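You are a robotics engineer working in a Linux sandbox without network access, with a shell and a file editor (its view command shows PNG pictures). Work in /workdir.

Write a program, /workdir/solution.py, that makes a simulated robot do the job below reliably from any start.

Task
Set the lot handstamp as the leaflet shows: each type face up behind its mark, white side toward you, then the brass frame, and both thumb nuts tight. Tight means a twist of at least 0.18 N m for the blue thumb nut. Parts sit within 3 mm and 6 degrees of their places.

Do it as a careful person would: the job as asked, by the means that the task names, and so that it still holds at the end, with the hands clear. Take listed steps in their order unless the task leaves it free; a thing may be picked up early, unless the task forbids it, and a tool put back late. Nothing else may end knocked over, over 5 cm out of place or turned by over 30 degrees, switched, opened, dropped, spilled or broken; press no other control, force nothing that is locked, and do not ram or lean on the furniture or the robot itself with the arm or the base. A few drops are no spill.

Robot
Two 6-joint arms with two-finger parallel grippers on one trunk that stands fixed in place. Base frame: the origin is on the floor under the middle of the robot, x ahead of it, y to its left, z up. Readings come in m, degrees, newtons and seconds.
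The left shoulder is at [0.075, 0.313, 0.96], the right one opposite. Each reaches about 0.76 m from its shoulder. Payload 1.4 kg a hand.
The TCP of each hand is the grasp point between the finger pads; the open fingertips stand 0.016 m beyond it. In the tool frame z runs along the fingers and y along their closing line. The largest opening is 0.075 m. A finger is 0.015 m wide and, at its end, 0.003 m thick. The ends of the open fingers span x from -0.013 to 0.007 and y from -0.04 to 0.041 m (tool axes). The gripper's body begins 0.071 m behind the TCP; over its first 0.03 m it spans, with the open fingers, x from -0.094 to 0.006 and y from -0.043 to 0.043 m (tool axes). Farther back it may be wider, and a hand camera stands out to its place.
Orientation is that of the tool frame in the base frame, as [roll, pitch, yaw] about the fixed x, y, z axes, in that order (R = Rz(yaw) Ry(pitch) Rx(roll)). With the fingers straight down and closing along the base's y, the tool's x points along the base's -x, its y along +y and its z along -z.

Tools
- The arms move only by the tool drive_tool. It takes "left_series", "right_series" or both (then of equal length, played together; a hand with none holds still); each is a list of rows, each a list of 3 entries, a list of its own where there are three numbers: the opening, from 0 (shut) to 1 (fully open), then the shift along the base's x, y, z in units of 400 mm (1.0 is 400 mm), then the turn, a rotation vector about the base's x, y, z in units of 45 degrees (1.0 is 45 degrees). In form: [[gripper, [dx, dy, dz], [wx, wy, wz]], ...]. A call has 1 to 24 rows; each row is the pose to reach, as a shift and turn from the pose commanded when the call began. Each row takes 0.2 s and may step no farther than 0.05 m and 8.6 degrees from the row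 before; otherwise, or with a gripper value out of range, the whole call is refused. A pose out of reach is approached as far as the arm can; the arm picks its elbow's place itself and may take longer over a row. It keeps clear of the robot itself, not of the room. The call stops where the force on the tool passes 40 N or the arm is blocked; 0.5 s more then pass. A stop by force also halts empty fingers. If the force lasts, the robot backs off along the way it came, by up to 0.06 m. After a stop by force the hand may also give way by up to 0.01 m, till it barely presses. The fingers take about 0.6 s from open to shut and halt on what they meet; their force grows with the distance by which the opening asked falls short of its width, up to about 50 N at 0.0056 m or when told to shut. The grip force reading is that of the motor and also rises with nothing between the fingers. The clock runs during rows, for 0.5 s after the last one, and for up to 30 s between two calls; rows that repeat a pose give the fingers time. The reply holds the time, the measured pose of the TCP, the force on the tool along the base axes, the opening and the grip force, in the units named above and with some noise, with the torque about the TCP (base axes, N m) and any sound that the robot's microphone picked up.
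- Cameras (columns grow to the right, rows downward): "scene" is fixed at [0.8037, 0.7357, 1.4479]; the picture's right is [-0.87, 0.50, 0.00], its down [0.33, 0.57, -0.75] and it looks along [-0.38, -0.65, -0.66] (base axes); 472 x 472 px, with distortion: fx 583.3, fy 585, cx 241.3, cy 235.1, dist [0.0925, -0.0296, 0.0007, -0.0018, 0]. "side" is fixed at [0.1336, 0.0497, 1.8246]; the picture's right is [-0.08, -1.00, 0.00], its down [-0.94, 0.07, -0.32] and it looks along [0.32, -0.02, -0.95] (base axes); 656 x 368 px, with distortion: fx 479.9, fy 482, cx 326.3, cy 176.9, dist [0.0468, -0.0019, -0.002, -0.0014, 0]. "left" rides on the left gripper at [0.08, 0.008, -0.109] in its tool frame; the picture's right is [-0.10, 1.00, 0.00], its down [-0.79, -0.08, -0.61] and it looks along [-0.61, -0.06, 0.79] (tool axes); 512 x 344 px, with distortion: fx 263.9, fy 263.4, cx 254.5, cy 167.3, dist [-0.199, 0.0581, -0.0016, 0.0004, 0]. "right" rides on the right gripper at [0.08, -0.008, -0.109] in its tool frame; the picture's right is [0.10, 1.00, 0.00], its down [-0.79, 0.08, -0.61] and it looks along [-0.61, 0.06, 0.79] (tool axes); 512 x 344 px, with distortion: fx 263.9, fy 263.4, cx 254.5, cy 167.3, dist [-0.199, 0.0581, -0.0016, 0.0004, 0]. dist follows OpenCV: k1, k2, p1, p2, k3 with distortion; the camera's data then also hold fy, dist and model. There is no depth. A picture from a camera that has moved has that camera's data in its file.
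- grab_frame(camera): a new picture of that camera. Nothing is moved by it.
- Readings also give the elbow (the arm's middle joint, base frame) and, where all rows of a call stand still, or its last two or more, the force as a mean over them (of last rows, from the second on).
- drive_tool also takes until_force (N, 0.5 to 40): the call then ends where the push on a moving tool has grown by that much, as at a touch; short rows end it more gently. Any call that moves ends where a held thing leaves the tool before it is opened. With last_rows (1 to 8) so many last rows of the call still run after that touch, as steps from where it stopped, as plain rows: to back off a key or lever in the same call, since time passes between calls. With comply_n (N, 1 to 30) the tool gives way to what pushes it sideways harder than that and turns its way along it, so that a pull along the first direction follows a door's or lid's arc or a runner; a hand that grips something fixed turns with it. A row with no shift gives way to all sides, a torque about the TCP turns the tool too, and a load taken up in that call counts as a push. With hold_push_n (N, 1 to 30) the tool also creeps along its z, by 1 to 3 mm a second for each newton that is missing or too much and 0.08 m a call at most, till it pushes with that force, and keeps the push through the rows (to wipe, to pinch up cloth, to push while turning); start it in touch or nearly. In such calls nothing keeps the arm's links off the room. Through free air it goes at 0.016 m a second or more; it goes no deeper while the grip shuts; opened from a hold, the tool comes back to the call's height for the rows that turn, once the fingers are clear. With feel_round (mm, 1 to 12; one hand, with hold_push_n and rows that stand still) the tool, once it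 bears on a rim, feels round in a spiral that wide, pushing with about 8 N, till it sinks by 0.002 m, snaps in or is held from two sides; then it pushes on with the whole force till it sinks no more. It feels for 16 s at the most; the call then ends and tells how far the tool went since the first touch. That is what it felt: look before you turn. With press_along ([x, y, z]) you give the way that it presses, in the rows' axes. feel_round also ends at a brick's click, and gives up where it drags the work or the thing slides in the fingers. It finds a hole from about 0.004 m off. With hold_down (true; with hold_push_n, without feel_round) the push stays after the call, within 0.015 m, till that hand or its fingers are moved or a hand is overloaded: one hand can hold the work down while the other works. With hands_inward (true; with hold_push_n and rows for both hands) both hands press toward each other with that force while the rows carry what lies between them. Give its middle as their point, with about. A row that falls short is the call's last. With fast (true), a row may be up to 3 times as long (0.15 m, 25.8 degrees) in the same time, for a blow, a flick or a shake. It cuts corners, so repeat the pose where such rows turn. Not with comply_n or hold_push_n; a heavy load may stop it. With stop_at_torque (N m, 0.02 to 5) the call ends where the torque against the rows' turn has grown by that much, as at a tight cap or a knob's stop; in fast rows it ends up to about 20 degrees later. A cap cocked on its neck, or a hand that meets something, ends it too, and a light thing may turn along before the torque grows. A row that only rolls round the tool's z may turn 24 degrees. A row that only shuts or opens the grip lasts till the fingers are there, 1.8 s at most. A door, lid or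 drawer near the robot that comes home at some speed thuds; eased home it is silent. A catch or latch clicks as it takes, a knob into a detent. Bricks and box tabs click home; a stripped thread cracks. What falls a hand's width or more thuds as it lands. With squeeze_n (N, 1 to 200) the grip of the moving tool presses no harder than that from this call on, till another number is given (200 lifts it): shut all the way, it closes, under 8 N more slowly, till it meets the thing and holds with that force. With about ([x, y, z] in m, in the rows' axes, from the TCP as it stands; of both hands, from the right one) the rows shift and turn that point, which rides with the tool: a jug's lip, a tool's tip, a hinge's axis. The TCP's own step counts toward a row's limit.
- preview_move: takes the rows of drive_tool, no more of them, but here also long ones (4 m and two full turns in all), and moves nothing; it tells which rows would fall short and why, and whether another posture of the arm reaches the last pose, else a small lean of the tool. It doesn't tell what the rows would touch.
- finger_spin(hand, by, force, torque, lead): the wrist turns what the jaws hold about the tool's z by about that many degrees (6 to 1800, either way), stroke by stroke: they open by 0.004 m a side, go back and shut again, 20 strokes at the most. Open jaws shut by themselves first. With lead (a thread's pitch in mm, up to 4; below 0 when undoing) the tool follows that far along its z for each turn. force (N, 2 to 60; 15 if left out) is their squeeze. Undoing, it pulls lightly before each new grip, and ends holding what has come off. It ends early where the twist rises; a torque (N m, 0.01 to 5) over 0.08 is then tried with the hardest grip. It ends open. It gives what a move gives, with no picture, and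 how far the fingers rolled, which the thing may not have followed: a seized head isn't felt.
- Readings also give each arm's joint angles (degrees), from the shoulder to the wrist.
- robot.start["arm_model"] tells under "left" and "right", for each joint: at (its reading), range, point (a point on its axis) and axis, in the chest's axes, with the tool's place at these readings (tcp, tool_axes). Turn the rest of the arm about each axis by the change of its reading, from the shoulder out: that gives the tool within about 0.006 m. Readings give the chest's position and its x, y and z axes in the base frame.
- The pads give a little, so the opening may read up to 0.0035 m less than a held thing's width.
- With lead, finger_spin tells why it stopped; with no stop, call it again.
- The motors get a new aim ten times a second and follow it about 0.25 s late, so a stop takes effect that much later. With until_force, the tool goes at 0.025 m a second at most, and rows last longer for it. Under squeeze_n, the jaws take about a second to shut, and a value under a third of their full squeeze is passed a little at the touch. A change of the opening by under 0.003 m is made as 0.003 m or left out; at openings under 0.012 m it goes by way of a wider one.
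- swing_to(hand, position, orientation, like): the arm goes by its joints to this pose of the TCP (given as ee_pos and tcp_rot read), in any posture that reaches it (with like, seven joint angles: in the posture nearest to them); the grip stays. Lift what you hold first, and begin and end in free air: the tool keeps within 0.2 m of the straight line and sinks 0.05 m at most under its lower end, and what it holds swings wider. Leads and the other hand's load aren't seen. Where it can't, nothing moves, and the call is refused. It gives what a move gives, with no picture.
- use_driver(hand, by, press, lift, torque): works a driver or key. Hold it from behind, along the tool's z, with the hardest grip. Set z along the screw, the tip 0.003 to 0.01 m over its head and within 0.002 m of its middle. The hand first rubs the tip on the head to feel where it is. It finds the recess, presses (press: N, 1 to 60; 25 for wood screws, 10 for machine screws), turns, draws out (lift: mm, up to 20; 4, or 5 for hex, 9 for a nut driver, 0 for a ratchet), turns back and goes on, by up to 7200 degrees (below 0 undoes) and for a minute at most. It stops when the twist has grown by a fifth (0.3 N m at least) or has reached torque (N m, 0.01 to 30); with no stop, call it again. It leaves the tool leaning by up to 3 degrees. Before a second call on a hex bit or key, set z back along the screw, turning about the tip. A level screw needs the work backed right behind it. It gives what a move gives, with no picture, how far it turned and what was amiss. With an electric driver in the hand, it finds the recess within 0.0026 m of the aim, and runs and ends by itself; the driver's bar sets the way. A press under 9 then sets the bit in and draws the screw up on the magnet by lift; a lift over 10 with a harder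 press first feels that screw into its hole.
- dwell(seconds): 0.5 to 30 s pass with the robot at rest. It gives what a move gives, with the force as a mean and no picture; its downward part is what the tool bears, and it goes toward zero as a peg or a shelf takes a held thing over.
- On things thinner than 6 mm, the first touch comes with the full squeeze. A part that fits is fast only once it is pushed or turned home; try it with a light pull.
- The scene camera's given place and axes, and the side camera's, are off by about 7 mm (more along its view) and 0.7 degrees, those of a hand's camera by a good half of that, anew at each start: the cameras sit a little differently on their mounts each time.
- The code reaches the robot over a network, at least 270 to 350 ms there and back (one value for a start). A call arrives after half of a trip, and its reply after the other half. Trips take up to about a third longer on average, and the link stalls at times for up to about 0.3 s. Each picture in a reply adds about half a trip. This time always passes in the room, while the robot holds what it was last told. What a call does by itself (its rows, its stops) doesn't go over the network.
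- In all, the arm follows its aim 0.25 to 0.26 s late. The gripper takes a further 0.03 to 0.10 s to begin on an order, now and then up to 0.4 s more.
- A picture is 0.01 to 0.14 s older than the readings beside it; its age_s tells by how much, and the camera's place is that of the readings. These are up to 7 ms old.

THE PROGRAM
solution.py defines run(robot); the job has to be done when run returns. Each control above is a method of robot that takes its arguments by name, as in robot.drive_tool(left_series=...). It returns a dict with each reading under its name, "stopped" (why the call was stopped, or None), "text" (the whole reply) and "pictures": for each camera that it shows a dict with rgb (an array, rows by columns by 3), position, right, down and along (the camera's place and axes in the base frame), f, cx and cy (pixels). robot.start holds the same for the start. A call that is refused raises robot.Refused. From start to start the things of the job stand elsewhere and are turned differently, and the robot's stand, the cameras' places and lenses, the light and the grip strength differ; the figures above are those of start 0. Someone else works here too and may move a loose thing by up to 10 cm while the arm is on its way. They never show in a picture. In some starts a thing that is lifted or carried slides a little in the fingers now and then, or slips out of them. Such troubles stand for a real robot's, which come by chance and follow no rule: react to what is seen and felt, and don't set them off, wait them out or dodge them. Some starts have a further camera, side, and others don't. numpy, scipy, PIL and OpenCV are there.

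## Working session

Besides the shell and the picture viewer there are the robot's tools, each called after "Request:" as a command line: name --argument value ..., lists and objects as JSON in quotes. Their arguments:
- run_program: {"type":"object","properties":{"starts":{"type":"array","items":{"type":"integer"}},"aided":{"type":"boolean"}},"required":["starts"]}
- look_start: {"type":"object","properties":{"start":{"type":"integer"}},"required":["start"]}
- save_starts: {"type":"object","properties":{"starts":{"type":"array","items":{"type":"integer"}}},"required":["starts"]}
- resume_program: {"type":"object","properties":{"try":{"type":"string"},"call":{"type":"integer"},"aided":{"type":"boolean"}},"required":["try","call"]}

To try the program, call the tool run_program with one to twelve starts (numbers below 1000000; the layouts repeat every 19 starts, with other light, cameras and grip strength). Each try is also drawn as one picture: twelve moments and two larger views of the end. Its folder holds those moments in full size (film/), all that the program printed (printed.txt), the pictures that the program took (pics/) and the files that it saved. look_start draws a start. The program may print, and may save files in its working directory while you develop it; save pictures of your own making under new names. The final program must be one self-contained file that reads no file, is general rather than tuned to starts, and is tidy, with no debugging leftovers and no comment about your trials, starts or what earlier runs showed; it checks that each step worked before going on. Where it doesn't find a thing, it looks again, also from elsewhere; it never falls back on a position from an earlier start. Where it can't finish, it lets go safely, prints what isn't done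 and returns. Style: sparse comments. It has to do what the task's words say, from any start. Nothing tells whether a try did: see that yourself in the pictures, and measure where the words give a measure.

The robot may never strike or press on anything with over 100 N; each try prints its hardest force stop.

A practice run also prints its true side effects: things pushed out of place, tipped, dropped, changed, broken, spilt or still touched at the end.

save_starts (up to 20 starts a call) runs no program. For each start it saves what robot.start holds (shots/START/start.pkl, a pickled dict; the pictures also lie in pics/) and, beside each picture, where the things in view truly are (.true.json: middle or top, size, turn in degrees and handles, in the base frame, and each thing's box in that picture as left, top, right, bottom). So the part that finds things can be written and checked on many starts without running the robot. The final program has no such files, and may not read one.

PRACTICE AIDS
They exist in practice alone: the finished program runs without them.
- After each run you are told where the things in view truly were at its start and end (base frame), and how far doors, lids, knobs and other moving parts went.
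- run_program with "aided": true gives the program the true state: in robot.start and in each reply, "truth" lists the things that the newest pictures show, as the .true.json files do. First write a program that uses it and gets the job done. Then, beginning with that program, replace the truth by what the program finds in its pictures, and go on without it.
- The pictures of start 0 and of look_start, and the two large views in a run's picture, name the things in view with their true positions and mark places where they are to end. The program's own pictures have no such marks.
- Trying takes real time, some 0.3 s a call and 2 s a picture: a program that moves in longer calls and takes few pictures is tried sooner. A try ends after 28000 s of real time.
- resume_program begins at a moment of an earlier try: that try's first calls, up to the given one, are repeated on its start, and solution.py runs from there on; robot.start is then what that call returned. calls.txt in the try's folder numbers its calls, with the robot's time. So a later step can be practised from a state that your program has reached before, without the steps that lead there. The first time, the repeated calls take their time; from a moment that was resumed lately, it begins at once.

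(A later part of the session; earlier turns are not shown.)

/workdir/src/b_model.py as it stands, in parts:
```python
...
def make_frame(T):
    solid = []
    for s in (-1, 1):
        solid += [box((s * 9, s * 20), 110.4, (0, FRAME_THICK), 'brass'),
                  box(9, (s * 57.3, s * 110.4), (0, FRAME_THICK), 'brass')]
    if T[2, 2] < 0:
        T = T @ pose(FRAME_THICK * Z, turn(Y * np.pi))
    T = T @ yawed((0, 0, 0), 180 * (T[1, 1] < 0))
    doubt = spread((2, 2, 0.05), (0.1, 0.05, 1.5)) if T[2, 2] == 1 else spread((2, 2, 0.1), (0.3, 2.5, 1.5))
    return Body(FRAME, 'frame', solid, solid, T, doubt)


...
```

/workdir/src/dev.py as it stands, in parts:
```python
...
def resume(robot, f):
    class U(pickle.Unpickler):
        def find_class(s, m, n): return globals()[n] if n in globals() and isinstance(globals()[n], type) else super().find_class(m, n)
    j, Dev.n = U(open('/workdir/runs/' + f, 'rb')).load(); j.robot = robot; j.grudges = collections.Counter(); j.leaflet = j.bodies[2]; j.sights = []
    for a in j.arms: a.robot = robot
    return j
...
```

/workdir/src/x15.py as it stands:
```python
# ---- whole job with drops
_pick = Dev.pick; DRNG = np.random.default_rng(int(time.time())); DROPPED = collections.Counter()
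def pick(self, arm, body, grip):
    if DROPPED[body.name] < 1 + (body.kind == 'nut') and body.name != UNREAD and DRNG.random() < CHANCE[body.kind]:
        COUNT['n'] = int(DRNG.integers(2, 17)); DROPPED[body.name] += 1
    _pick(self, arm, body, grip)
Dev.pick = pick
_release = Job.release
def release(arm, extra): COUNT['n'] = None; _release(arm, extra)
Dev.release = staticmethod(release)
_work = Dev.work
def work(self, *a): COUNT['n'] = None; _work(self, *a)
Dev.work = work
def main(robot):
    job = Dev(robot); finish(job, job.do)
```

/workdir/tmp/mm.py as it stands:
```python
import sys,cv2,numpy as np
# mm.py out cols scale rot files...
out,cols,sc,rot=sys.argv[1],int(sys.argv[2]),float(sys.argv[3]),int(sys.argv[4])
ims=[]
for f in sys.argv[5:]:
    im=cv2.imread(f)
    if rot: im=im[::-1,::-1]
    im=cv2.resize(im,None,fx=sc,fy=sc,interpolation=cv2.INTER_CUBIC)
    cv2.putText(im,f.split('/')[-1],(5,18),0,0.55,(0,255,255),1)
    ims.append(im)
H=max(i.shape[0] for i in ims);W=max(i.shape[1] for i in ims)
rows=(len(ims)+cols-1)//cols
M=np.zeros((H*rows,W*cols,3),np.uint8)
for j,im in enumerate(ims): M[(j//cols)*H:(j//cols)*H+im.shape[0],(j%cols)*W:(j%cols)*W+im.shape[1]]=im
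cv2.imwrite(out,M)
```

```bash
cd /workdir; sed -i "s/if T\[2, 2\] == 1 else/if T[2, 2] > 0.99999 else/" src/b_model.py; sed -i "s/    for a in j.arms: a.robot = robot$/    for a in j.arms: a.robot = robot\n    for b in j.bodies: b.name = b.kind if b.kind in ('nut', 'frame') else b.name/" src/dev.py; echo "CHANCE = dict(type=0.5, nut=0.7, frame=0)" > tmp/p.py; ./mk.sh src/x14.py src/x15.py tmp/p.py; cat tmp/smoke.py | head -20; time python tmp/dry.py 0 1 0 0 5 2>&1 | tail
```

```text
# compile-time name check
import ast,sys,builtins
src=open('/workdir/solution.py').read(); t=ast.parse(src)
names={n.id for n in ast.walk(t) if isinstance(n,ast.Name) and isinstance(n.ctx,ast.Load)}
defs={n.id for n in ast.walk(t) if isinstance(n,ast.Name) and not isinstance(n.ctx,ast.Load)}|{n.name for n in ast.walk(t) if isinstance(n,(ast.FunctionDef,ast.ClassDef))}|{n.arg for n in ast.walk(t) if isinstance(n,ast.arg)}|{(a.asname or a.name).split('.')[0] for n in ast.walk(t) if isinstance(n,(ast.Import,ast.ImportFrom)) for a in n.names}|{n.name for n in ast.walk(t) if isinstance(n,ast.ExceptHandler)}
print('undefined:',names-defs-set(dir(builtins)))
0 (528, 100) seed 0 side 1 puts 8 rows 1919 bend 46 seat 62 lim 11.5 cpu 28 frame[179.9 -217.0 0.0 | 0.0 0.0 -0.7]
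5 (428, -100) seed 1 side 1 puts 2 rows 1348 bend 48 seat 71 lim 2.2 cpu 19 type L[-93.2 241.3 -12.0 | 0.0 0.0 0.4]
real	0m47.554s
user	0m47.700s
sys	0m0.036s
```

Request:
run_program --starts '[205,213,219,222,226]' --aided true

```text
start 205: the program ran to its end; ended at 1207 s after 363 calls; force stops 0; side effects: none; picture: runs/057_start205/film.png
truly, at the start (base frame, m): figure nine type middle [0.433, 0.305, 0.74], turned -90.0 degrees; figure two type middle [0.433, 0.217, 0.74], turned -90.0 degrees; letter l type middle [0.433, 0.173, 0.74], turned -90.0 degrees; figure three type middle [0.495, 0.261, 0.74], turned -90.0 degrees; figure seven type middle [0.495, 0.217, 0.74], turned -90.0 degrees; figure four type middle [0.495, 0.173, 0.74], turned -90.0 degrees; letter t type middle [0.433, -0.261, 0.74], turned -90.0 degrees; letter o type middle [0.433, -0.305, 0.74], turned -90.0 degrees; brass clamp frame middle [0.593, -0.213, 0.738], turned -90.0 degrees; blue thumb nut middle [0.503, -0.195, 0.728], turned -90.0 degrees; blue thumb nut middle [0.503, -0.265, 0.728], turned -90.0 degrees; packing carton front flap middle [0.52, 0.465, 0.87], turned to 6.0 degrees (shut -90.0, open 60.0); packing carton right flap middle [0.58, 0.38, 0.866], turned to 5.0 degrees (shut -90.0, open 60.0); letter e type middle [0.433, 0.261, 0.74], turned -90.0 degrees; packing carton left flap middle [0.58, 0.55, 0.866], turned to 7.0 degrees (shut -90.0, open 60.0); figure five type middle [0.495, 0.305, 0.74], turned -90.0 degrees
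truly, at the end (base frame, m): figure nine type middle [0.296, 0.306, 0.728], turned -89.0 degrees; figure two type middle [0.432, 0.216, 0.74], turned -89.0 degrees; letter l type middle [0.433, 0.173, 0.74], turned -90.0 degrees; figure three type middle [0.478, 0.049, 0.756], turned -90.0 degrees; figure seven type middle [0.495, 0.217, 0.74], turned -90.0 degrees; figure four type middle [0.495, 0.173, 0.74], turned -90.0 degrees; letter t type middle [0.433, -0.261, 0.74], turned -90.0 degrees; letter o type middle [0.433, -0.305, 0.74], turned -90.0 degrees; brass clamp frame middle [0.593, -0.213, 0.738], turned -90.0 degrees; blue thumb nut middle [0.503, -0.195, 0.728], turned -90.0 degrees; blue thumb nut middle [0.503, -0.265, 0.728], turned -90.0 degrees; packing carton front flap middle [0.52, 0.465, 0.87], turned to 6.0 degrees (shut -90.0, open 60.0); packing carton left flap middle [0.58, 0.55, 0.866], turned to 7.0 degrees (shut -90.0, open 60.0); packing carton right flap middle [0.58, 0.38, 0.866], turned to 5.0 degrees (shut -90.0, open 60.0); letter e type middle [0.433, 0.262, 0.74], turned -87.0 degrees; figure five type middle [0.495, 0.305, 0.74], turned -90.0 degrees
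truly, parts that move: packing carton front flap turns from -90 (shut) to 60 (open) degrees: 6 at the start, 6 to 6 on the way, 6 at the end; packing carton right flap turns from -90 (shut) to 60 (open) degrees: 5 at the start, 5 to 5 on the way, 5 at the end; packing carton left flap turns from -90 (shut) to 60 (open) degrees: 7 at the start, 7 to 7 on the way, 7 at the end
Trouble: dropped
Trouble: dropped
Trouble: no way to take the type 9
Trouble: the type 9 was not found
Trouble: no way to take the type 9
Trouble: no way to take the type 9
Trouble: no way to take the type 9
Trouble: no way to take the type 9
Trouble: the type 9 was not found
Stopped: the type 9 was not found
Not done: type 9, type 2, type 7, type 4, type T, type O, type L, the brass frame, a tight thumb nut, a tight thumb nut

start 213: the program ran to its end; ended at 841 s after 356 calls; force stops 0; side effects: none; picture: runs/057_start213/film.png
truly, at the start (base frame, m): figure nine type middle [0.383, 0.255, 0.74], turned -90.0 degrees; figure two type middle [0.383, 0.167, 0.74], turned -90.0 degrees; letter l type middle [0.383, 0.123, 0.74], turned -90.0 degrees; figure three type middle [0.445, 0.211, 0.74], turned -90.0 degrees; figure seven type middle [0.445, 0.167, 0.74], turned -90.0 degrees; figure four type middle [0.451, 0.103, 0.74], turned 6.0 degrees; letter t type middle [0.383, -0.311, 0.74], turned -90.0 degrees; letter o type middle [0.383, -0.355, 0.74], turned -90.0 degrees; brass clamp frame middle [0.543, -0.263, 0.738], turned -90.0 degrees; blue thumb nut middle [0.453, -0.245, 0.728], turned -90.0 degrees; blue thumb nut middle [0.472, -0.317, 0.728], turned 123.0 degrees; letter e type middle [0.383, 0.211, 0.74], turned -90.0 degrees; stamp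 leaflet middle [0.56, 0.068, 0.867], turned -90.0 degrees; figure five type middle [0.445, 0.255, 0.74], turned -90.0 degrees; handstamp block middle [0.428, -0.05, 0.744], turned -90.0 degrees; packing carton right flap middle [0.53, 0.33, 0.866], turned to 5.0 degrees (shut -90.0, open 60.0)
truly, at the end (base frame, m): figure nine type middle [0.428, -0.014, 0.756], turned -90.0 degrees; figure two type middle [0.428, -0.028, 0.756], turned -90.0 degrees; letter l type middle [0.383, 0.123, 0.74], turned -90.0 degrees; figure three type middle [0.428, 0.0, 0.756], turned -90.0 degrees; figure seven type middle [0.428, -0.042, 0.756], turned -90.0 degrees; figure four type middle [0.243, 0.06, 0.717], turned -41.0 degrees; letter t type middle [0.383, -0.311, 0.74], turned -90.0 degrees; letter o type middle [0.383, -0.355, 0.74], turned -90.0 degrees; brass clamp frame middle [0.543, -0.263, 0.738], turned -90.0 degrees; blue thumb nut middle [0.453, -0.245, 0.728], turned -90.0 degrees; blue thumb nut middle [0.472, -0.317, 0.728], turned 123.0 degrees; packing carton front flap middle [0.47, 0.415, 0.87], turned to 6.0 degrees (shut -90.0, open 60.0); packing carton left flap middle [0.53, 0.5, 0.866], turned to 7.0 degrees (shut -90.0, open 60.0); figure one type middle [0.383, -0.267, 0.74], turned -90.0 degrees; packing carton right flap middle [0.53, 0.33, 0.866], turned to 5.0 degrees (shut -90.0, open 60.0); dispatch card middle [0.43, 0.65, 0.71], turned -87.0 degrees
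truly, parts that move: packing carton right flap turns from -90 (shut) to 60 (open) degrees: 5 at the start, 5 to 5 on the way, 5 at the end; packing carton front flap turns from -90 (shut) to 60 (open) degrees: 6 at the start, 6 to 6 on the way, 6 at the end; packing carton left flap turns from -90 (shut) to 60 (open) degrees: 7 at the start, 7 to 7 on the way, 7 at the end
Trouble: dropped
Trouble: dropped
Trouble: a pose was out of reach
Trouble: dropped
Trouble: a pose was out of reach
Trouble: a pose was out of reach
Trouble: a pose was out of reach
Trouble: a pose was out of reach
Trouble: a pose was out of reach
Trouble: a pose was out of reach
Trouble: a pose was out of reach
Stopped: a pose was out of reach
Not done: type 4, type T, type O, type L, the brass frame, a tight thumb nut, a tight thumb nut

start 219: the program ran to its end; ended at 2988 s after 849 calls; force stops 0; side effects: none; picture: runs/057_start219/film.png
truly, at the start (base frame, m): figure nine type middle [0.383, 0.305, 0.74], turned -90.0 degrees; figure two type middle [0.383, 0.217, 0.74], turned -90.0 degrees; letter l type middle [0.383, 0.173, 0.74], turned -90.0 degrees; figure three type middle [0.445, 0.261, 0.74], turned -90.0 degrees; figure seven type middle [0.445, 0.217, 0.74], turned -90.0 degrees; figure four type middle [0.445, 0.173, 0.74], turned -90.0 degrees; letter t type middle [0.383, -0.261, 0.74], turned -90.0 degrees; letter o type middle [0.383, -0.305, 0.74], turned -90.0 degrees; brass clamp frame middle [0.543, -0.213, 0.738], turned -90.0 degrees; blue thumb nut middle [0.448, -0.176, 0.728], turned 29.0 degrees; blue thumb nut middle [0.453, -0.265, 0.728], turned -90.0 degrees; letter f type middle [0.383, -0.173, 0.74], turned -90.0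 degrees; figure one type middle [0.383, -0.217, 0.74], turned -90.0 degrees; handstamp block middle [0.428, 0.0, 0.744], turned -90.0 degrees; stamp leaflet middle [0.56, 0.118, 0.867], turned -90.0 degrees; letter e type middle [0.383, 0.261, 0.74], turned -90.0 degrees
truly, at the end (base frame, m): figure nine type middle [0.428, 0.036, 0.756], turned -90.0 degrees; figure two type middle [0.428, 0.022, 0.756], turned -90.0 degrees; letter l type middle [0.383, 0.173, 0.74], turned -90.0 degrees; figure three type middle [0.429, 0.05, 0.756], turned -90.0 degrees; figure seven type middle [0.428, 0.009, 0.756], turned -90.0 degrees; figure four type middle [0.429, -0.005, 0.756], turned -90.0 degrees; letter t type middle [0.473, -0.005, 0.729], turned 166.0 degrees; letter o type middle [0.383, -0.305, 0.74], turned -90.0 degrees; brass clamp frame middle [0.543, -0.213, 0.738], turned -90.0 degrees; blue thumb nut middle [0.448, -0.176, 0.728], turned 29.0 degrees; blue thumb nut middle [0.453, -0.265, 0.728], turned -90.0 degrees; packing carton front flap middle [0.47, 0.465, 0.87], turned to 6.0 degrees (shut -90.0, open 60.0); packing carton left flap middle [0.53, 0.55, 0.866], turned to 7.0 degrees (shut -90.0, open 60.0); packing carton right flap middle [0.53, 0.38, 0.866], turned to 5.0 degrees (shut -90.0, open 60.0); letter e type middle [0.383, 0.261, 0.74], turned -90.0 degrees; figure five type middle [0.445, 0.305, 0.74], turned -90.0 degrees
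truly, parts that move: packing carton right flap turns from -90 (shut) to 60 (open) degrees: 5 at the start, 5 to 5 on the way, 5 at the end; packing carton front flap turns from -90 (shut) to 60 (open) degrees: 6 at the start, 6 to 6 on the way, 6 at the end; packing carton left flap turns from -90 (shut) to 60 (open) degrees: 7 at the start, 7 to 7 on the way, 7 at the end
Trouble: dropped
Trouble: dropped
Trouble: dropped
Trouble: the type T was not found
Trouble: the type T was not found
Trouble: the type T was not found
Trouble: the type T was not found
Trouble: the type T was not found
Trouble: the type T was not found
Trouble: the type T was not found
Stopped: the type T was not found
Not done: type T, type O, type L, the brass frame, a tight thumb nut, a tight thumb nut

start 222: the program ran to its end; ended at 2511 s after 986 calls; force stops 0; side effects: none; picture: runs/057_start222/film.png
truly, at the start (base frame, m): figure nine type middle [0.483, 0.355, 0.74], turned -90.0 degrees; figure two type middle [0.483, 0.267, 0.74], turned -90.0 degrees; letter l type middle [0.483, 0.223, 0.74], turned -90.0 degrees; figure three type middle [0.545, 0.311, 0.74], turned -90.0 degrees; figure seven type middle [0.545, 0.267, 0.74], turned -90.0 degrees; figure four type middle [0.545, 0.223, 0.74], turned -90.0 degrees; letter t type middle [0.483, -0.211, 0.74], turned -90.0 degrees; letter o type middle [0.483, -0.264, 0.74], turned 34.0 degrees; brass clamp frame middle [0.643, -0.163, 0.738], turned -90.0 degrees; blue thumb nut middle [0.54, -0.156, 0.728], turned -29.0 degrees; blue thumb nut middle [0.553, -0.215, 0.728], turned -90.0 degrees; packing carton front flap middle [0.57, 0.515, 0.87], turned to 6.0 degrees (shut -90.0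, open 60.0); packing carton left flap middle [0.63, 0.6, 0.866], turned to 7.0 degrees (shut -90.0, open 60.0); packing carton right flap middle [0.63, 0.43, 0.866], turned to 5.0 degrees (shut -90.0, open 60.0); letter e type middle [0.483, 0.311, 0.74], turned -90.0 degrees; figure five type middle [0.545, 0.355, 0.74], turned -90.0 degrees
truly, at the end (base frame, m): figure nine type middle [0.522, 0.083, 0.764], turned -88.0 degrees; figure two type middle [0.523, 0.069, 0.763], turned -88.0 degrees; letter l type middle [0.525, -0.001, 0.759], turned -88.0 degrees; figure three type middle [0.521, 0.097, 0.765], turned -88.0 degrees; figure seven type middle [0.523, 0.054, 0.762], turned -88.0 degrees; figure four type middle [0.524, 0.04, 0.762], turned -88.0 degrees; letter t type middle [0.524, 0.026, 0.761], turned -88.0 degrees; letter o type middle [0.525, 0.012, 0.76], turned -88.0 degrees; brass clamp frame middle [0.524, 0.048, 0.758], turned -88.0 degrees; blue thumb nut middle [0.415, 0.062, 0.716], turned 67.0 degrees; blue thumb nut middle [0.471, 0.048, 0.728], turned -19.0 degrees; packing carton front flap middle [0.57, 0.515, 0.87], turned to 6.0 degrees (shut -90.0, open 60.0); letter e type middle [0.481, 0.31, 0.74], turned -90.0 degrees; figure five type middle [0.543, 0.354, 0.74], turned -90.0 degrees; packing carton right flap middle [0.63, 0.43, 0.866], turned to 5.0 degrees (shut -90.0, open 60.0); packing carton left flap middle [0.63, 0.6, 0.866], turned to 7.0 degrees (shut -90.0, open 60.0)
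truly, parts that move: packing carton front flap turns from -90 (shut) to 60 (open) degrees: 6 at the start, 6 to 6 on the way, 6 at the end; packing carton left flap turns from -90 (shut) to 60 (open) degrees: 7 at the start, 7 to 7 on the way, 7 at the end; packing carton right flap turns from -90 (shut) to 60 (open) degrees: 5 at the start, 5 to 5 on the way, 5 at the end
Trouble: dropped
Trouble: dropped
Trouble: dropped
Trouble: dropped
Trouble: dropped
Trouble: the type 2 is not where it was
Trouble: dropped
Trouble: dropped
Trouble: the nut would not go on
Trouble: no way to take the nut
Trouble: dropped
Trouble: the nut would not go on
Trouble: no way to take the nut
Trouble: unseen
Trouble: unseen
Stopped: unseen
Not done: a tight thumb nut, a tight thumb nut

start 226: the program ran to its end; ended at 2423 s after 1098 calls; force stops 0; side effects: none; picture: runs/057_start226/film.png
truly, at the start (base frame, m): figure nine type middle [0.433, 0.355, 0.74], turned -90.0 degrees; figure two type middle [0.433, 0.267, 0.74], turned -90.0 degrees; letter l type middle [0.433, 0.223, 0.74], turned -90.0 degrees; figure three type middle [0.495, 0.311, 0.74], turned -90.0 degrees; figure seven type middle [0.495, 0.267, 0.74], turned -90.0 degrees; figure four type middle [0.495, 0.223, 0.74], turned -90.0 degrees; letter t type middle [0.433, -0.211, 0.74], turned -90.0 degrees; letter o type middle [0.433, -0.255, 0.74], turned -90.0 degrees; brass clamp frame middle [0.593, -0.163, 0.738], turned -90.0 degrees; blue thumb nut middle [0.503, -0.145, 0.728], turned -90.0 degrees; blue thumb nut middle [0.503, -0.215, 0.728], turned -90.0 degrees; packing carton front flap middle [0.52, 0.515, 0.87], turned to 6.0 degrees (shut -90.0, open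 60.0); letter e type middle [0.433, 0.311, 0.74], turned -90.0 degrees; packing carton right flap middle [0.58, 0.43, 0.866], turned to 5.0 degrees (shut -90.0, open 60.0); figure five type middle [0.495, 0.355, 0.74], turned -90.0 degrees; packing carton left flap middle [0.58, 0.6, 0.866], turned to 7.0 degrees (shut -90.0, open 60.0)
truly, at the end (base frame, m): figure nine type middle [0.478, 0.086, 0.756], turned -90.0 degrees; figure two type middle [0.477, 0.072, 0.756], turned -90.0 degrees; letter l type middle [0.477, 0.002, 0.756], turned -90.0 degrees; figure three type middle [0.478, 0.099, 0.756], turned -90.0 degrees; figure seven type middle [0.477, 0.058, 0.756], turned -90.0 degrees; figure four type middle [0.477, 0.044, 0.756], turned -90.0 degrees; letter t type middle [0.477, 0.03, 0.756], turned -90.0 degrees; letter o type middle [0.477, 0.016, 0.756], turned -90.0 degrees; brass clamp frame middle [0.477, 0.05, 0.752], turned -90.0 degrees; blue thumb nut middle [0.478, 0.145, 0.762], turned -127.0 degrees; blue thumb nut middle [0.477, -0.043, 0.762], turned -25.0 degrees; packing carton front flap middle [0.52, 0.515, 0.87], turned to 6.0 degrees (shut -90.0, open 60.0); letter e type middle [0.433, 0.311, 0.74], turned -90.0 degrees; figure five type middle [0.495, 0.355, 0.74], turned -90.0 degrees; packing carton right flap middle [0.58, 0.43, 0.866], turned to 5.0 degrees (shut -90.0, open 60.0); packing carton left flap middle [0.58, 0.6, 0.866], turned to 7.0 degrees (shut -90.0, open 60.0)
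truly, parts that move: packing carton front flap turns from -90 (shut) to 60 (open) degrees: 6 at the start, 6 to 6 on the way, 6 at the end; packing carton right flap turns from -90 (shut) to 60 (open) degrees: 5 at the start, 5 to 5 on the way, 5 at the end; packing carton left flap turns from -90 (shut) to 60 (open) degrees: 7 at the start, 7 to 7 on the way, 7 at the end
Trouble: the type 9 is not where it was
Trouble: dropped
Trouble: dropped
Trouble: dropped
Trouble: dropped
Trouble: dropped
Trouble: the type L is not where it was
Trouble: the type L would not go into the slot
Trouble: something holds the right hand back
Trouble: dropped
Trouble: dropped
The handstamp is set.
```

```bash
cd /workdir; grep -n "^>>\|^done\|DROP" runs/057_start222/trace.txt | cut -c1-150; L=$(grep -n "done inspect" runs/057_start222/trace.txt | head -1 | cut -d: -f1); sed -n "$L,+95p" runs/057_start222/trace.txt | cut -c1-230
```

```text
17:done survey clock 32 cpu 4
25:done choose_side clock 48 cpu 24
44:   DROP type L [-4.0 -45.1 29.5 | -0.5 4.5 -0.4]
46:>> Trouble: dropped
69:done add_type clock 184 cpu 12
95:done add_type clock 283 cpu 7
105:   DROP type T [-72.1 -260.7 41.4 | -0.7 0.7 0.3]
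106:>> Trouble: dropped
143:done add_type clock 424 cpu 12
153:   DROP type 4 [-2.9 -4.5 33.2 | 0.0 4.3 -0.0]
154:>> Trouble: dropped
308:done add_type clock 968 cpu 214
316:   DROP type 7 [16.2 217.1 43.0 | 0.2 0.4 0.4]
317:>> Trouble: dropped
355:done add_type clock 1091 cpu 15
365:   DROP type 2 [-3.1 22.7 32.2 | -0.0 4.1 0.1]
366:>> Trouble: dropped
386:>> Trouble: the type 2 is not where it was
410:done add_type clock 1199 cpu 9
428:   DROP type 9 [-36.3 38.4 87.3 | 0.0 2.3 0.6]
429:>> Trouble: dropped
459:done add_type clock 1317 cpu 14
483:done add_type clock 1393 cpu 7
496:done check_line clock 1398 cpu 2
524:done set_frame clock 1511 cpu 5
548:done spread_line clock 1537 cpu 4
560:done inspect clock 1541 cpu 2
570:   DROP nut [-50.7 -92.5 74.0 | -0.9 -0.4 -7.3]
571:>> Trouble: dropped
635:>> Trouble: the nut would not go on
643:>> Trouble: no way to take the nut
653:   DROP nut [-110.0 -4.5 24.8 | -0.0 0.2 0.8]
654:>> Trouble: dropped
727:>> Trouble: the nut would not go on
735:>> Trouble: no way to take the nut
777:>> Trouble: unseen
795:>> Trouble: unseen
796:done fit_nut clock 2480 cpu 117
797:>> Stopped: unseen
806:done clear_hand clock 2503 cpu 6
808:done park clock 2511 cpu 0
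809:>> Not done: a tight thumb nut, a tight thumb nut
done inspect clock 1541 cpu 2
checkpoint c655 call 655
  pick right nut[12.0 -206.2 -0.5 | -0.8 -0.6 -15.1] y-60 t0 c0.0
    k226 r t1553 0.76 [1.7 -0.9 -2.0 | 0.4 -0.2 0.0] 1:92/61 nut:96/64 nut:90/40  
    k227 r t1556 0.77 [0.4 -0.0 0.7 | 0.1 -0.1 -0.0] F:67/94 1:82/80 nut:93/64 nut:100/57  
     send 2 [10.0 -204.0 16.4 | -0.7 -0.9 -75.2] F[-0.1, -0.3, 2.1] M[0.01, -0.03, 0.01] o26.0 f21
    k228 r t1560 0.77 [-0.3 0.1 -0.1 | 0.1 0.1 -0.0] F:65/131 1:81/98 nut:86/39 nut:100/41  
    k229 r t1563 0.72 [0.5 0.2 -1.1 | 0.0 -0.1 0.0] F:76/63 1:87/67 nut:85/30 nut:100/28 held [10.5 -206.9 41.8 | -1.9 -0.6 -15.2]  TRUE[ 0.5 -0.3  0.7] y76 t0/2
  put right [-112.0 0.0 -12.0 | 0.0 0.0 0.0]
     send 6 [-51.8 -90.2 90.6 | -0.2 -0.1 -67.3] F[-0.6, -0.1, -0.5] M[0.0, -0.06, 0.0] o51.0 f0
   DROP nut [-50.7 -92.5 74.0 | -0.9 -0.4 -7.3]
>> Trouble: dropped
  clear_hand
     send 3 [-52.7 -90.3 90.8 | -0.4 0.1 -67.2] F[-0.7, -1.5, -0.4] M[0.01, -0.03, 0.0] o0.0 f11
  pick right nut[25.0 -265.2 -0.3 | -0.5 -0.4 -16.0] y120 t10 c0.2
    k230 r t1582 0.71 [-0.3 2.5 -0.8 | 0.6 -0.1 0.0] block:35/18 nut:92/63  
    k231 r t1582 0.71 [-0.1 -0.0 -0.0 | 0.0 -0.1 -0.0] block:35/18 nut:90/53  
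   stock +nut[-23.3 -137.3 -0.0 | 0.0 -0.0 22.4]!
    k232 r t1586 0.81 [-0.6 0.4 -1.5 | 0.2 0.0 -0.1] block:71/12 nut:85/66  
     settle 1.2 [-0.0 0.1 1.9 | 0.0 0.0 -0.0] F[3.1, 0.9, 0.4] M[-0.02, 0.01, 0.0] o39.9 f0
     send 2 [24.8 -270.2 17.4 | 8.6 -6.6 103.8] F[-0.3, -0.8, 0.1] M[-0.04, 0.04, -0.02] o25.2 f26
    k233 r t1593 0.69 [-0.1 0.3 -0.1 | 0.0 0.0 -0.1] nut:95/32  
    k234 r t1595 0.79 [0.3 0.0 -0.4 | 0.0 -0.2 0.0] block:49/13 nut:100/34 held [22.4 -265.1 42.6 | -0.4 0.2 -16.0]  TRUE[ 0.6 -1.   0.9] y15 t1/0
  put right [-112.0 0.0 -12.0 | 0.0 0.0 0.0]
    k235 r t1603 0.78 [-0.0 -2.4 2.4 | -0.5 -0.0 0.1] block:65/124 nut:100/35 held [-113.7 -3.7 24.3 | -0.6 0.3 0.2]  TRUE[ 0.7  0.6 -0.8] y15 t0/1
    k236 r t1610 0.73 [-0.5 -0.8 0.5 | -0.2 0.1 -0.0] block:56/122 nut:86/64  
  pick left nut[-115.6 -3.5 -12.0 | 0.0 0.0 57.9] y-120 t0 c0.0
    k237 l t1621 0.70 [0.4 0.6 -0.4 | -0.0 0.1 0.1] block:81/79 nut:87/60  
    k238 l t1624 0.81 [0.3 0.4 -0.5 | 0.1 0.1 -0.0] block:81/62 nut:97/64  
     send 2 [-117.1 0.8 7.3 | -0.1 -0.1 -61.3] F[1.9, -0.5, -0.3] M[0.0, -0.01, 0.03] o24.8 f25
    k239 l t1630 0.78 [0.1 -0.0 -1.1 | -0.0 0.1 -0.2] block:92/59 nut:100/34  
    k240 l t1633 0.72 [-0.3 -0.6 0.2 | -0.1 -0.0 0.0] block:83/83 nut:93/35 held [-116.4 -1.8 33.7 | 1.0 0.4 58.3]  TRUE[ 0.3 -1.1 -0.2] y-48 t0/1
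    k241 l t1636 0.67 [0.3 -2.8 2.3 | -0.1 -0.3 -0.2] block:53/94 nut:100/29 held [-0.5 89.9 69.0 | 0.2 -0.0 0.0]  TRUE[-0.5 -0.9 -1.5] y-48 t0/0
    k242 l t1643 0.64 [0.3 0.6 0.2 | 0.0 -0.0 0.1] block:51/140 3:100/2 nut:100/28 held [0.2 93.7 49.3 | -0.2 0.3 -0.0]  TRUE[-0.3 -0.7 -1.8] y-48 t1/0
    k243 l t1650 0.66 [0.2 -1.2 0.4 | -0.1 -0.1 -0.2] block:48/138 3:76/9 nut:100/25 held [1.9 93.0 49.9 | -0.3 -0.2 0.0]  TRUE[-0.9 -1.1 -1.4] y-48 t1/0
     tremble  [1.5 93.0 44.1 | -0.2 -0.2 -0.1] F[1.4, -0.9, -0.4] M[-0.01, 0.03, 0.01] o24.8 f25
     tremble push [-0.1 92.6 40.6 | 0.1 0.1 0.1] F[-1.5, 1.7, 1.1] M[-0.11, -0.08, 0.03] o24.6 f24
     tremble push [0.4 94.1 40.9 | 0.1 0.1 -0.3] F[1.0, -0.4, 0.6] M[0.25, 0.12, 0.06] o24.6 f24
     tremble push [0.4 93.0 40.4 | 0.1 0.1 -0.3] F[0.1, 1.1, 0.4] M[0.0, 0.01, 0.01] o24.6 f24
     tremble push [0.2 92.6 41.0 | 0.1 0.1 -0.2] F[2.4, -2.0, 1.1] M[0.12, 0.11, -0.02] o24.6 f24
     tremble push [0.4 93.5 40.7 | 0.0 0.1 -0.1] F[1.3, -1.1, 3.5] M[-0.01, 0.09, 0.0] o24.4 f24
     tremble  [-0.7 93.5 41.2 | 0.2 0.5 -0.2] F[-0.5, -0.2, -3.2] M[0.04, -0.01, 0.05] o24.4 f24
    k244 l t1693 0.57 [1.5 1.4 0.6 | -0.0 -0.1 0.3] block:61/152 3:100/2 nut:100/28 held [1.0 94.5 42.1 | 0.3 0.2 0.1]  TRUE[-1.  -1.4 -2.6] y-51 t0/0
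    k245 l t1700 0.60 [1.3 -0.1 0.4 | -0.1 -0.1 0.1] block:58/161 nut:100/28 held [0.9 94.5 42.3 | 0.2 0.4 -0.1]  TRUE[-2.  -1.5 -2.8] y-52 t0/0
     tremble push [0.6 93.3 41.3 | 0.2 0.1 -0.1] F[1.0, 0.6, -0.6] M[0.0, 0.01, 0.04] o24.4 f24
     tremble push [0.6 93.4 41.2 | 0.2 0.1 0.1] F[3.2, 0.1, -0.7] M[-0.02, 0.01, -0.06] o24.4 f23
     tremble push [0.5 93.5 41.3 | 0.1 -0.0 0.2] F[2.5, -0.6, -1.2] M[0.05, 0.04, 0.03] o24.4 f23
     tremble push [0.3 93.5 41.4 | 0.1 0.3 0.3] F[2.0, 0.0, -2.0] M[-0.13, -0.21, -0.01] o24.4 f24
     tremble push [0.4 93.3 41.2 | 0.0 0.1 0.3] F[1.9, 0.8, -1.1] M[-0.15, -0.17, -0.07] o24.4 f24
     tremble  [-0.4 94.1 43.0 | 0.2 0.5 0.2] F[0.6, 0.2, -6.6] M[0.25, -0.04, 0.08] o24.4 f24
    k246 l t1742 0.56 [1.3 0.4 -0.6 | -0.2 -0.0 0.2] block:56/159 nut:100/29 held [0.7 94.2 42.4 | 0.1 0.4 0.1]  TRUE[-1.8 -1.2 -1.9] y-52 t0/0
    k247 l t1750 0.56 [0.1 0.4 -0.5 | -0.1 0.2 0.1] block:56/164 3:100/1 nut:100/28 held [0.7 94.1 42.5 | 0.1 0.3 0.1]  TRUE[-1.7 -1.1 -1. ] y-52 t1/0
     tremble push [0.8 94.0 40.4 | -0.1 0.2 0.4] F[2.1, 0.7, -2.8] M[-0.13, -0.13, 0.04] o24.4 f23
    k248 l t1759 0.58 [0.3 0.2 1.2 | 0.1 -0.0 -0.0] block:50/157 3:74/4 nut:100/29 held [1.0 94.3 41.6 | -0.1 0.3 0.3]  TRUE[-2.1 -1.3 -2.1] y-52 t0/0
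     tremble  [0.5 93.8 43.6 | 0.3 0.2 0.1] F[0.1, 0.7, -5.5] M[0.19, 0.0, -0.02] o24.4 f24
    k249 l t1770 0.52 [0.6 0.3 -1.0 | -0.3 0.1 0.2] block:61/157 3:83/6 nut:100/29 held [0.9 94.1 42.8 | 0.2 0.4 0.3]  TRUE[-1.9 -1.1 -1.3] y-52 t1/0
    k250 l t1778 0.49 [0.6 0.1 -0.6 | -0.2 0.1 0.1] block:55/151 3:79/5 nut:100/28 held [0.9 94.1 42.9 | 0.1 0.5 0.2]  TRUE[-2.  -1.1 -0.4] y-52 t1/0
    k251 l t1782 0.64 [0.9 0.1 2.2 | 0.0 -0.2 -0.1] block:52/151 3:79/5 nut:100/29 held [1.3 94.6 42.4 | -0.2 0.0 0.2]  TRUE[-2.3 -1.6 -2.9] y-52 t0/0
     tremble  [1.0 94.6 43.7 | 0.2 -0.1 0.3] F[0.5, 1.0, -4.9] M[0.06, -0.1, 0.03] o24.4 f24
    k252 l t1793 0.57 [0.2 0.7 -1.1 | -0.1 0.1 0.1] block:53/151 3:66/6 nut:100/29 held [1.2 94.3 42.6 | 0.2 0.2 0.2]  TRUE[-2.2 -1.3 -1.1] y-52 t0/0
    k253 l t1800 0.61 [0.5 0.3 -0.0 | -0.1 0.0 0.0] block:61/158 3:100/4 nut:100/30 held [1.1 94.2 42.7 | 0.2 0.2 0.1]  TRUE[-2.2 -1.2 -1.2] y-52 t0/0
     tremble push [1.0 94.1 40.9 | -0.1 -0.0 0.4] F[3.4, 1.0, -2.3] M[-0.04, 0.12, -0.01] o24.4 f23
     tremble push [0.9 93.6 41.0 | 0.1 -0.1 0.4] F[2.2, 1.6, 0.1] M[-0.08, 0.05, 0.02] o24.4 f24
     tremble push [0.7 93.6 41.0 | 0.2 -0.3 0.4] F[-0.2, 2.7, -2.4] M[0.01, 0.0, 0.02] o24.4 f24
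     tremble push [0.5 93.5 41.1 | 0.5 -0.1 0.3] F[0.4, 2.4, -2.4] M[0.04, 0.02, 0.05] o24.4 f24
     tremble push [0.8 93.4 41.2 | 0.4 -0.4 0.3] F[1.9, 0.8, -1.6] M[0.01, 0.1, -0.03] o24.4 f23
     tremble  [0.4 93.9 42.5 | 0.4 0.0 0.0] F[0.5, 1.4, -6.4] M[0.2, -0.1, 0.0] o24.4 f24
    k254 l t1842 0.62 [0.9 1.0 0.6 | -0.1 -0.1 0.1] block:53/151 3:100/5 nut:100/29 held [1.4 94.5 43.2 | -0.1 0.1 0.2]  TRUE[-2.4 -1.6 -2.7] y-52 t0/0
    k255 l t1849 0.65 [-0.2 0.2 0.2 | 0.1 0.0 -0.1] block:50/149 3:83/6 nut:100/31 held [1.3 94.5 42.8 | 0.1 0.1 0.3]  TRUE[-2.3 -1.5 -3.3] y-52 t0/0
     tremble push [0.8 94.1 41.5 | -0.0 0.1 0.3] F[-0.6, 2.8, -1.9] M[0.0, 0.01, 0.01] o24.4 f24
     tremble push [1.1 93.6 41.7 | 0.2 -0.1 0.3] F[3.1, 0.7, 0.0] M[-0.04, 0.07, 0.02] o24.4 f24
     tremble push [1.0 93.5 41.6 | 0.3 -0.2 0.4] F[2.6, 1.5, -1.4] M[-0.03, 0.09, 0.01] o24.4 f23
     tremble push [0.1 93.2 42.0 | 0.3 -0.4 0.2] F[-0.2, 2.5, -3.1] M[0.01, 0.02, 0.03] o24.4 f24
     tremble push [0.2 93.2 41.8 | 0.4 -0.3 0.3] F[-0.1, 2.8, -3.4] M[0.03, -0.05, 0.02] o24.4 f23
     tremble  [0.7 93.5 42.3 | 0.4 -0.0 0.1] F[0.9, 1.7, -6.2] M[0.17, -0.06, 0.0] o24.4 f24
>> Trouble: the nut would not go on
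  clear_hand
     send 3 [3.5 97.1 60.1 | 0.2 0.2 -119.7] F[1.7, -0.1, -0.7] M[-0.03, 0.06, 0.03] o24.4 f23
     send 4 [-2.0 96.7 75.0 | -2.0 1.5 -119.7] F[0.7, -0.9, -6.6] M[0.19, -0.11, 0.0] o24.4 f23
    k256 l t1889 0.43 [-0.8 -1.7 -1.7 | 0.1 0.1 -0.4] block:4/116 3:0/2 nut:100/26 held [-5.0 92.7 54.5 | 1.7 1.3 -0.2]  TRUE[-2.1 -1.5 -1. ] y-53 t4/2
  put left [-56.0 0.0 0.0 | 0.0 0.0 0.0]
    k257 l t1894 0.44 [1.7 5.6 1.8 | 2.0 -0.6 0.1] block:13/84 nut:72/28 held [-9.0 91.5 54.7 | 11.0 -6.3 6.5]  TRUE[-1.4  0.8 -2. ] y-53 t4/13
    k258 l t1912 0.45 [-1.7 -2.0 0.4 | -0.7 0.8 -0.5] block:3/56  
>> Trouble: no way to take the nut
  clear_hand
  pick right nut[-23.0 -137.0 -0.0 | 0.1 -0.0 21.6] y60 t10 c0.2
    k259 r t1926 0.61 [3.3 -0.6 -0.6 | 0.6 -0.2 -0.5] block:38/51 F:79/98 nut:97/61  
    k260 r t1929 0.69 [-0.3 0.8 -0.4 | -0.3 -0.0 0.1] block:23/82 F:70/117 1:93/34 nut:92/56  
     send 2 [-25.4 -141.7 17.4 | 7.2 -8.3 79.0] F[-0.3, -0.6, 2.4] M[-0.03, -0.01, 0.03] o25.2 f20
    k261 r t1934 0.70 [-0.1 -0.2 0.2 | -0.1 0.1 0.1] block:45/72 F:88/120 1:55/103 nut:100/27  
    k262 r t1936 0.62 [-0.5 0.5 -1.2 | 0.0 0.0 0.1] block:16/47 F:83/104 nut:92/34 held [-26.3 -136.5 41.9 | 0.5 0.7 19.2]  TRUE[-0.8 -1.5  0.6] y43 t3/1
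  put right [-112.0 0.0 -12.0 | 0.0 0.0 0.0]
     send 11 [-112.7 -9.5 42.4 | 5.2 -8.7 60.7] F[-2.1, -2.3, -0.3] M[0.0, 0.0, 0.04] o51.0 f0
   DROP nut [-110.0 -4.5 24.8 | -0.0 0.2 0.8]
>> Trouble: dropped
  clear_hand
```

```bash
cd /workdir; python tmp/mm.py tmp/v.png 2 0.75 0 runs/057_start222/k{241,243,245,251}.jpg; sed -n 484,560p runs/057_start222/trace.txt | cut -c1-210 | grep -v "offset"
```

```text
checkpoint c590 call 590
  check_line
  view_from [-0.  -1.  46.7] 50
    k206 l t1398 0.88 [0.5 0.3 -0.4 | 0.0 -0.2 -0.0] block:85/280  
done check_line clock 1398 cpu 2
checkpoint c592 call 592
  pick right frame[115.1 -213.1 11.8 | -0.0 0.0 0.0] y-90 t21 c6.2
    k207 r t1411 0.73 [0.1 -3.4 0.0 | -0.2 0.1 -0.3] frame:67/186  
    k208 r t1413 0.68 [-0.1 -0.2 -0.0 | 0.0 0.0 -0.2] frame:61/282  
     send 2 [111.8 -215.3 25.8 | 22.1 -6.6 -87.3] F[0.5, -0.8, 1.5] M[0.03, -0.07, 0.04] o39.9 f53
    k209 r t1418 0.63 [-0.2 -0.2 -0.3 | 0.1 -0.0 -0.1] frame:71/249  
    k210 r t1421 0.83 [-0.9 0.3 -2.4 | 0.0 0.3 0.0] frame:61/224 held [115.2 -213.0 52.9 | -0.9 -0.1 -0.4]  TRUE[-0.2 -0.1 -0.9] y0 t0/1
  put right [-125.0 -80.0 -12.0 | 0.0 0.0 10.0]
    k211 r t1429 0.77 [-0.5 1.2 -0.1 | -0.6 0.1 0.1] block:73/202 frame:72/240 held [-123.4 -81.3 29.6 | -1.6 17.8 10.0]  TRUE[ 0.2 -0.9  1.6] y-0 t18/18
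    k212 r t1438 0.85 [0.4 0.2 1.5 | -0.0 -0.0 -0.1] block:69/210 frame:94/133  
  pick left frame[-124.6 -81.2 -12.0 | 0.0 0.0 9.8] y-90 t30 c1.9
    k213 l t1449 0.76 [2.3 -0.3 0.5 | -0.1 -0.0 0.0] block:87/146 frame:75/207  
    k214 l t1452 0.72 [0.4 0.2 0.6 | 0.1 0.2 0.1] block:93/130 frame:65/235  
     send 2 [-125.2 -72.9 5.7 | -21.0 -24.7 -78.4] F[-1.5, 2.5, 0.8] M[-0.06, -0.14, 0.01] o39.5 f53
    k215 l t1456 0.74 [-0.7 -0.5 0.3 | 0.0 0.2 -0.1] block:88/109 frame:76/226  
    k216 l t1459 0.83 [-1.1 -0.3 -1.6 | 0.1 -0.0 -0.1] block:91/142 frame:64/215 held [-125.0 -80.7 28.3 | -0.1 0.5 9.9]  TRUE[-0.1 -0.3  0.7] y0 t1/0
    k217 l t1463 0.84 [-1.4 -1.3 -0.9 | 0.2 0.2 0.0] block:83/31 O:91/42 frame:68/193 T:93/32 4:74/22 7:83/37 2:69/29 held [-2.3 -0.7 73.1 | 0.6 0.3 0.3]  TRUE[ 1.3 -0.3  0.9] y-0 t1/1
    k218 l t1470 0.86 [0.2 1.6 -0.5 | 0.2 0.2 0.3] block:100/4 3:100/8 L:87/24 O:84/34 frame:76/218 T:95/27 4:94/26 7:100/34 2:74/42 9:68/43 held [0.2 1.1 54.9 | 0.3 0.5 0.3]  TRUE[ 0.8 -1.1  1.1] y-0 t1/1
    k219 l t1477 0.81 [-0.2 0.2 -0.0 | 0.1 0.1 0.0] block:49/10 L:74/18 O:82/34 frame:76/214 T:94/23 4:84/32 7:100/33 2:80/40 9:76/48 held [-0.9 -1.2 55.1 | -0.0 -0.0 0.1]  TRUE[ 0.9 -0.8  0.9] y-0 t0/0
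     tremble  [-0.1 -1.2 51.1 | 0.0 -0.0 0.1] F[-0.6, 0.1, -4.4] M[-0.01, 0.01, -0.02] o39.5 f52
     tremble push [-1.9 -1.2 48.6 | 0.2 0.4 0.2] F[-0.6, 0.2, -2.2] M[0.01, -0.01, 0.01] o39.5 f53
     tremble push [-1.1 1.0 40.4 | 0.6 0.4 0.2] F[-0.1, 0.0, -4.9] M[-0.01, 0.0, 0.05] o39.5 f53
     tremble  [-0.4 0.2 38.9 | 0.1 0.0 0.1] F[3.2, -1.3, -5.1] M[0.02, 0.08, 0.0] o39.5 f53
     tremble  [0.7 -0.9 29.5 | -0.0 -0.1 0.1] F[0.5, -0.1, -4.5] M[0.02, 0.03, -0.02] o39.5 f53
     tremble push [-1.2 -0.1 24.7 | 0.1 0.3 0.2] F[0.2, 0.5, -1.6] M[-0.08, 0.01, 0.03] o39.5 f53
    k220 l t1505 0.77 [0.4 1.2 1.0 | 0.2 -0.1 -0.0] block:88/44 3:78/113 L:43/20 O:53/22 frame:86/96 T:70/34 4:85/43 7:65/55 2:56/68 9:45/74 held [-0.7 1.3 25.6 | -0.0 0.2 0.1]  TRUE[ 0.7 -1.3  0.4] y-0 t0/0
    k221 l t1511 0.78 [0.7 -1.0 0.7 | -0.1 -0.3 -0.0] block:92/105 3:61/91 O:54/49 frame:87/126 T:73/45 4:78/44 7:84/61 2:68/70 9:66/81  
done set_frame clock 1511 cpu 5
checkpoint c642 call 642
  view_from [ 0.  -1.7 46.7] 50
    k222 l t1516 0.83 [0.0 -1.1 -0.3 | -0.1 -0.1 -0.3] block:79/135 frame:89/187  
    k223 l t1522 0.75 [-0.8 -1.9 1.8 | -0.1 -0.0 -0.2] block:100/41 3:64/28 O:72/38 frame:94/68 T:22/22 4:83/32 7:54/18 2:40/24 9:35/27  
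     send 8 [0.1 19.1 54.9 | -17.2 16.0 88.5] F[2.1, -2.4, -0.9] M[0.08, 0.0, -0.01] o15.8 f11
  view_from [ 0.3 -1.5 46.7] 50
    k224 l t1537 0.81 [0.7 0.9 -0.9 | 0.1 -0.1 0.2] block:73/134 frame:90/188  
done spread_line clock 1537 cpu 4
checkpoint c653 call 653
  view_from [ 0.3 -1.1 46.7] 50
    k225 l t1541 0.82 [-0.3 0.3 -0.1 | 0.1 0.1 0.0] block:82/132 frame:90/187  
done inspect clock 1541 cpu 2
```

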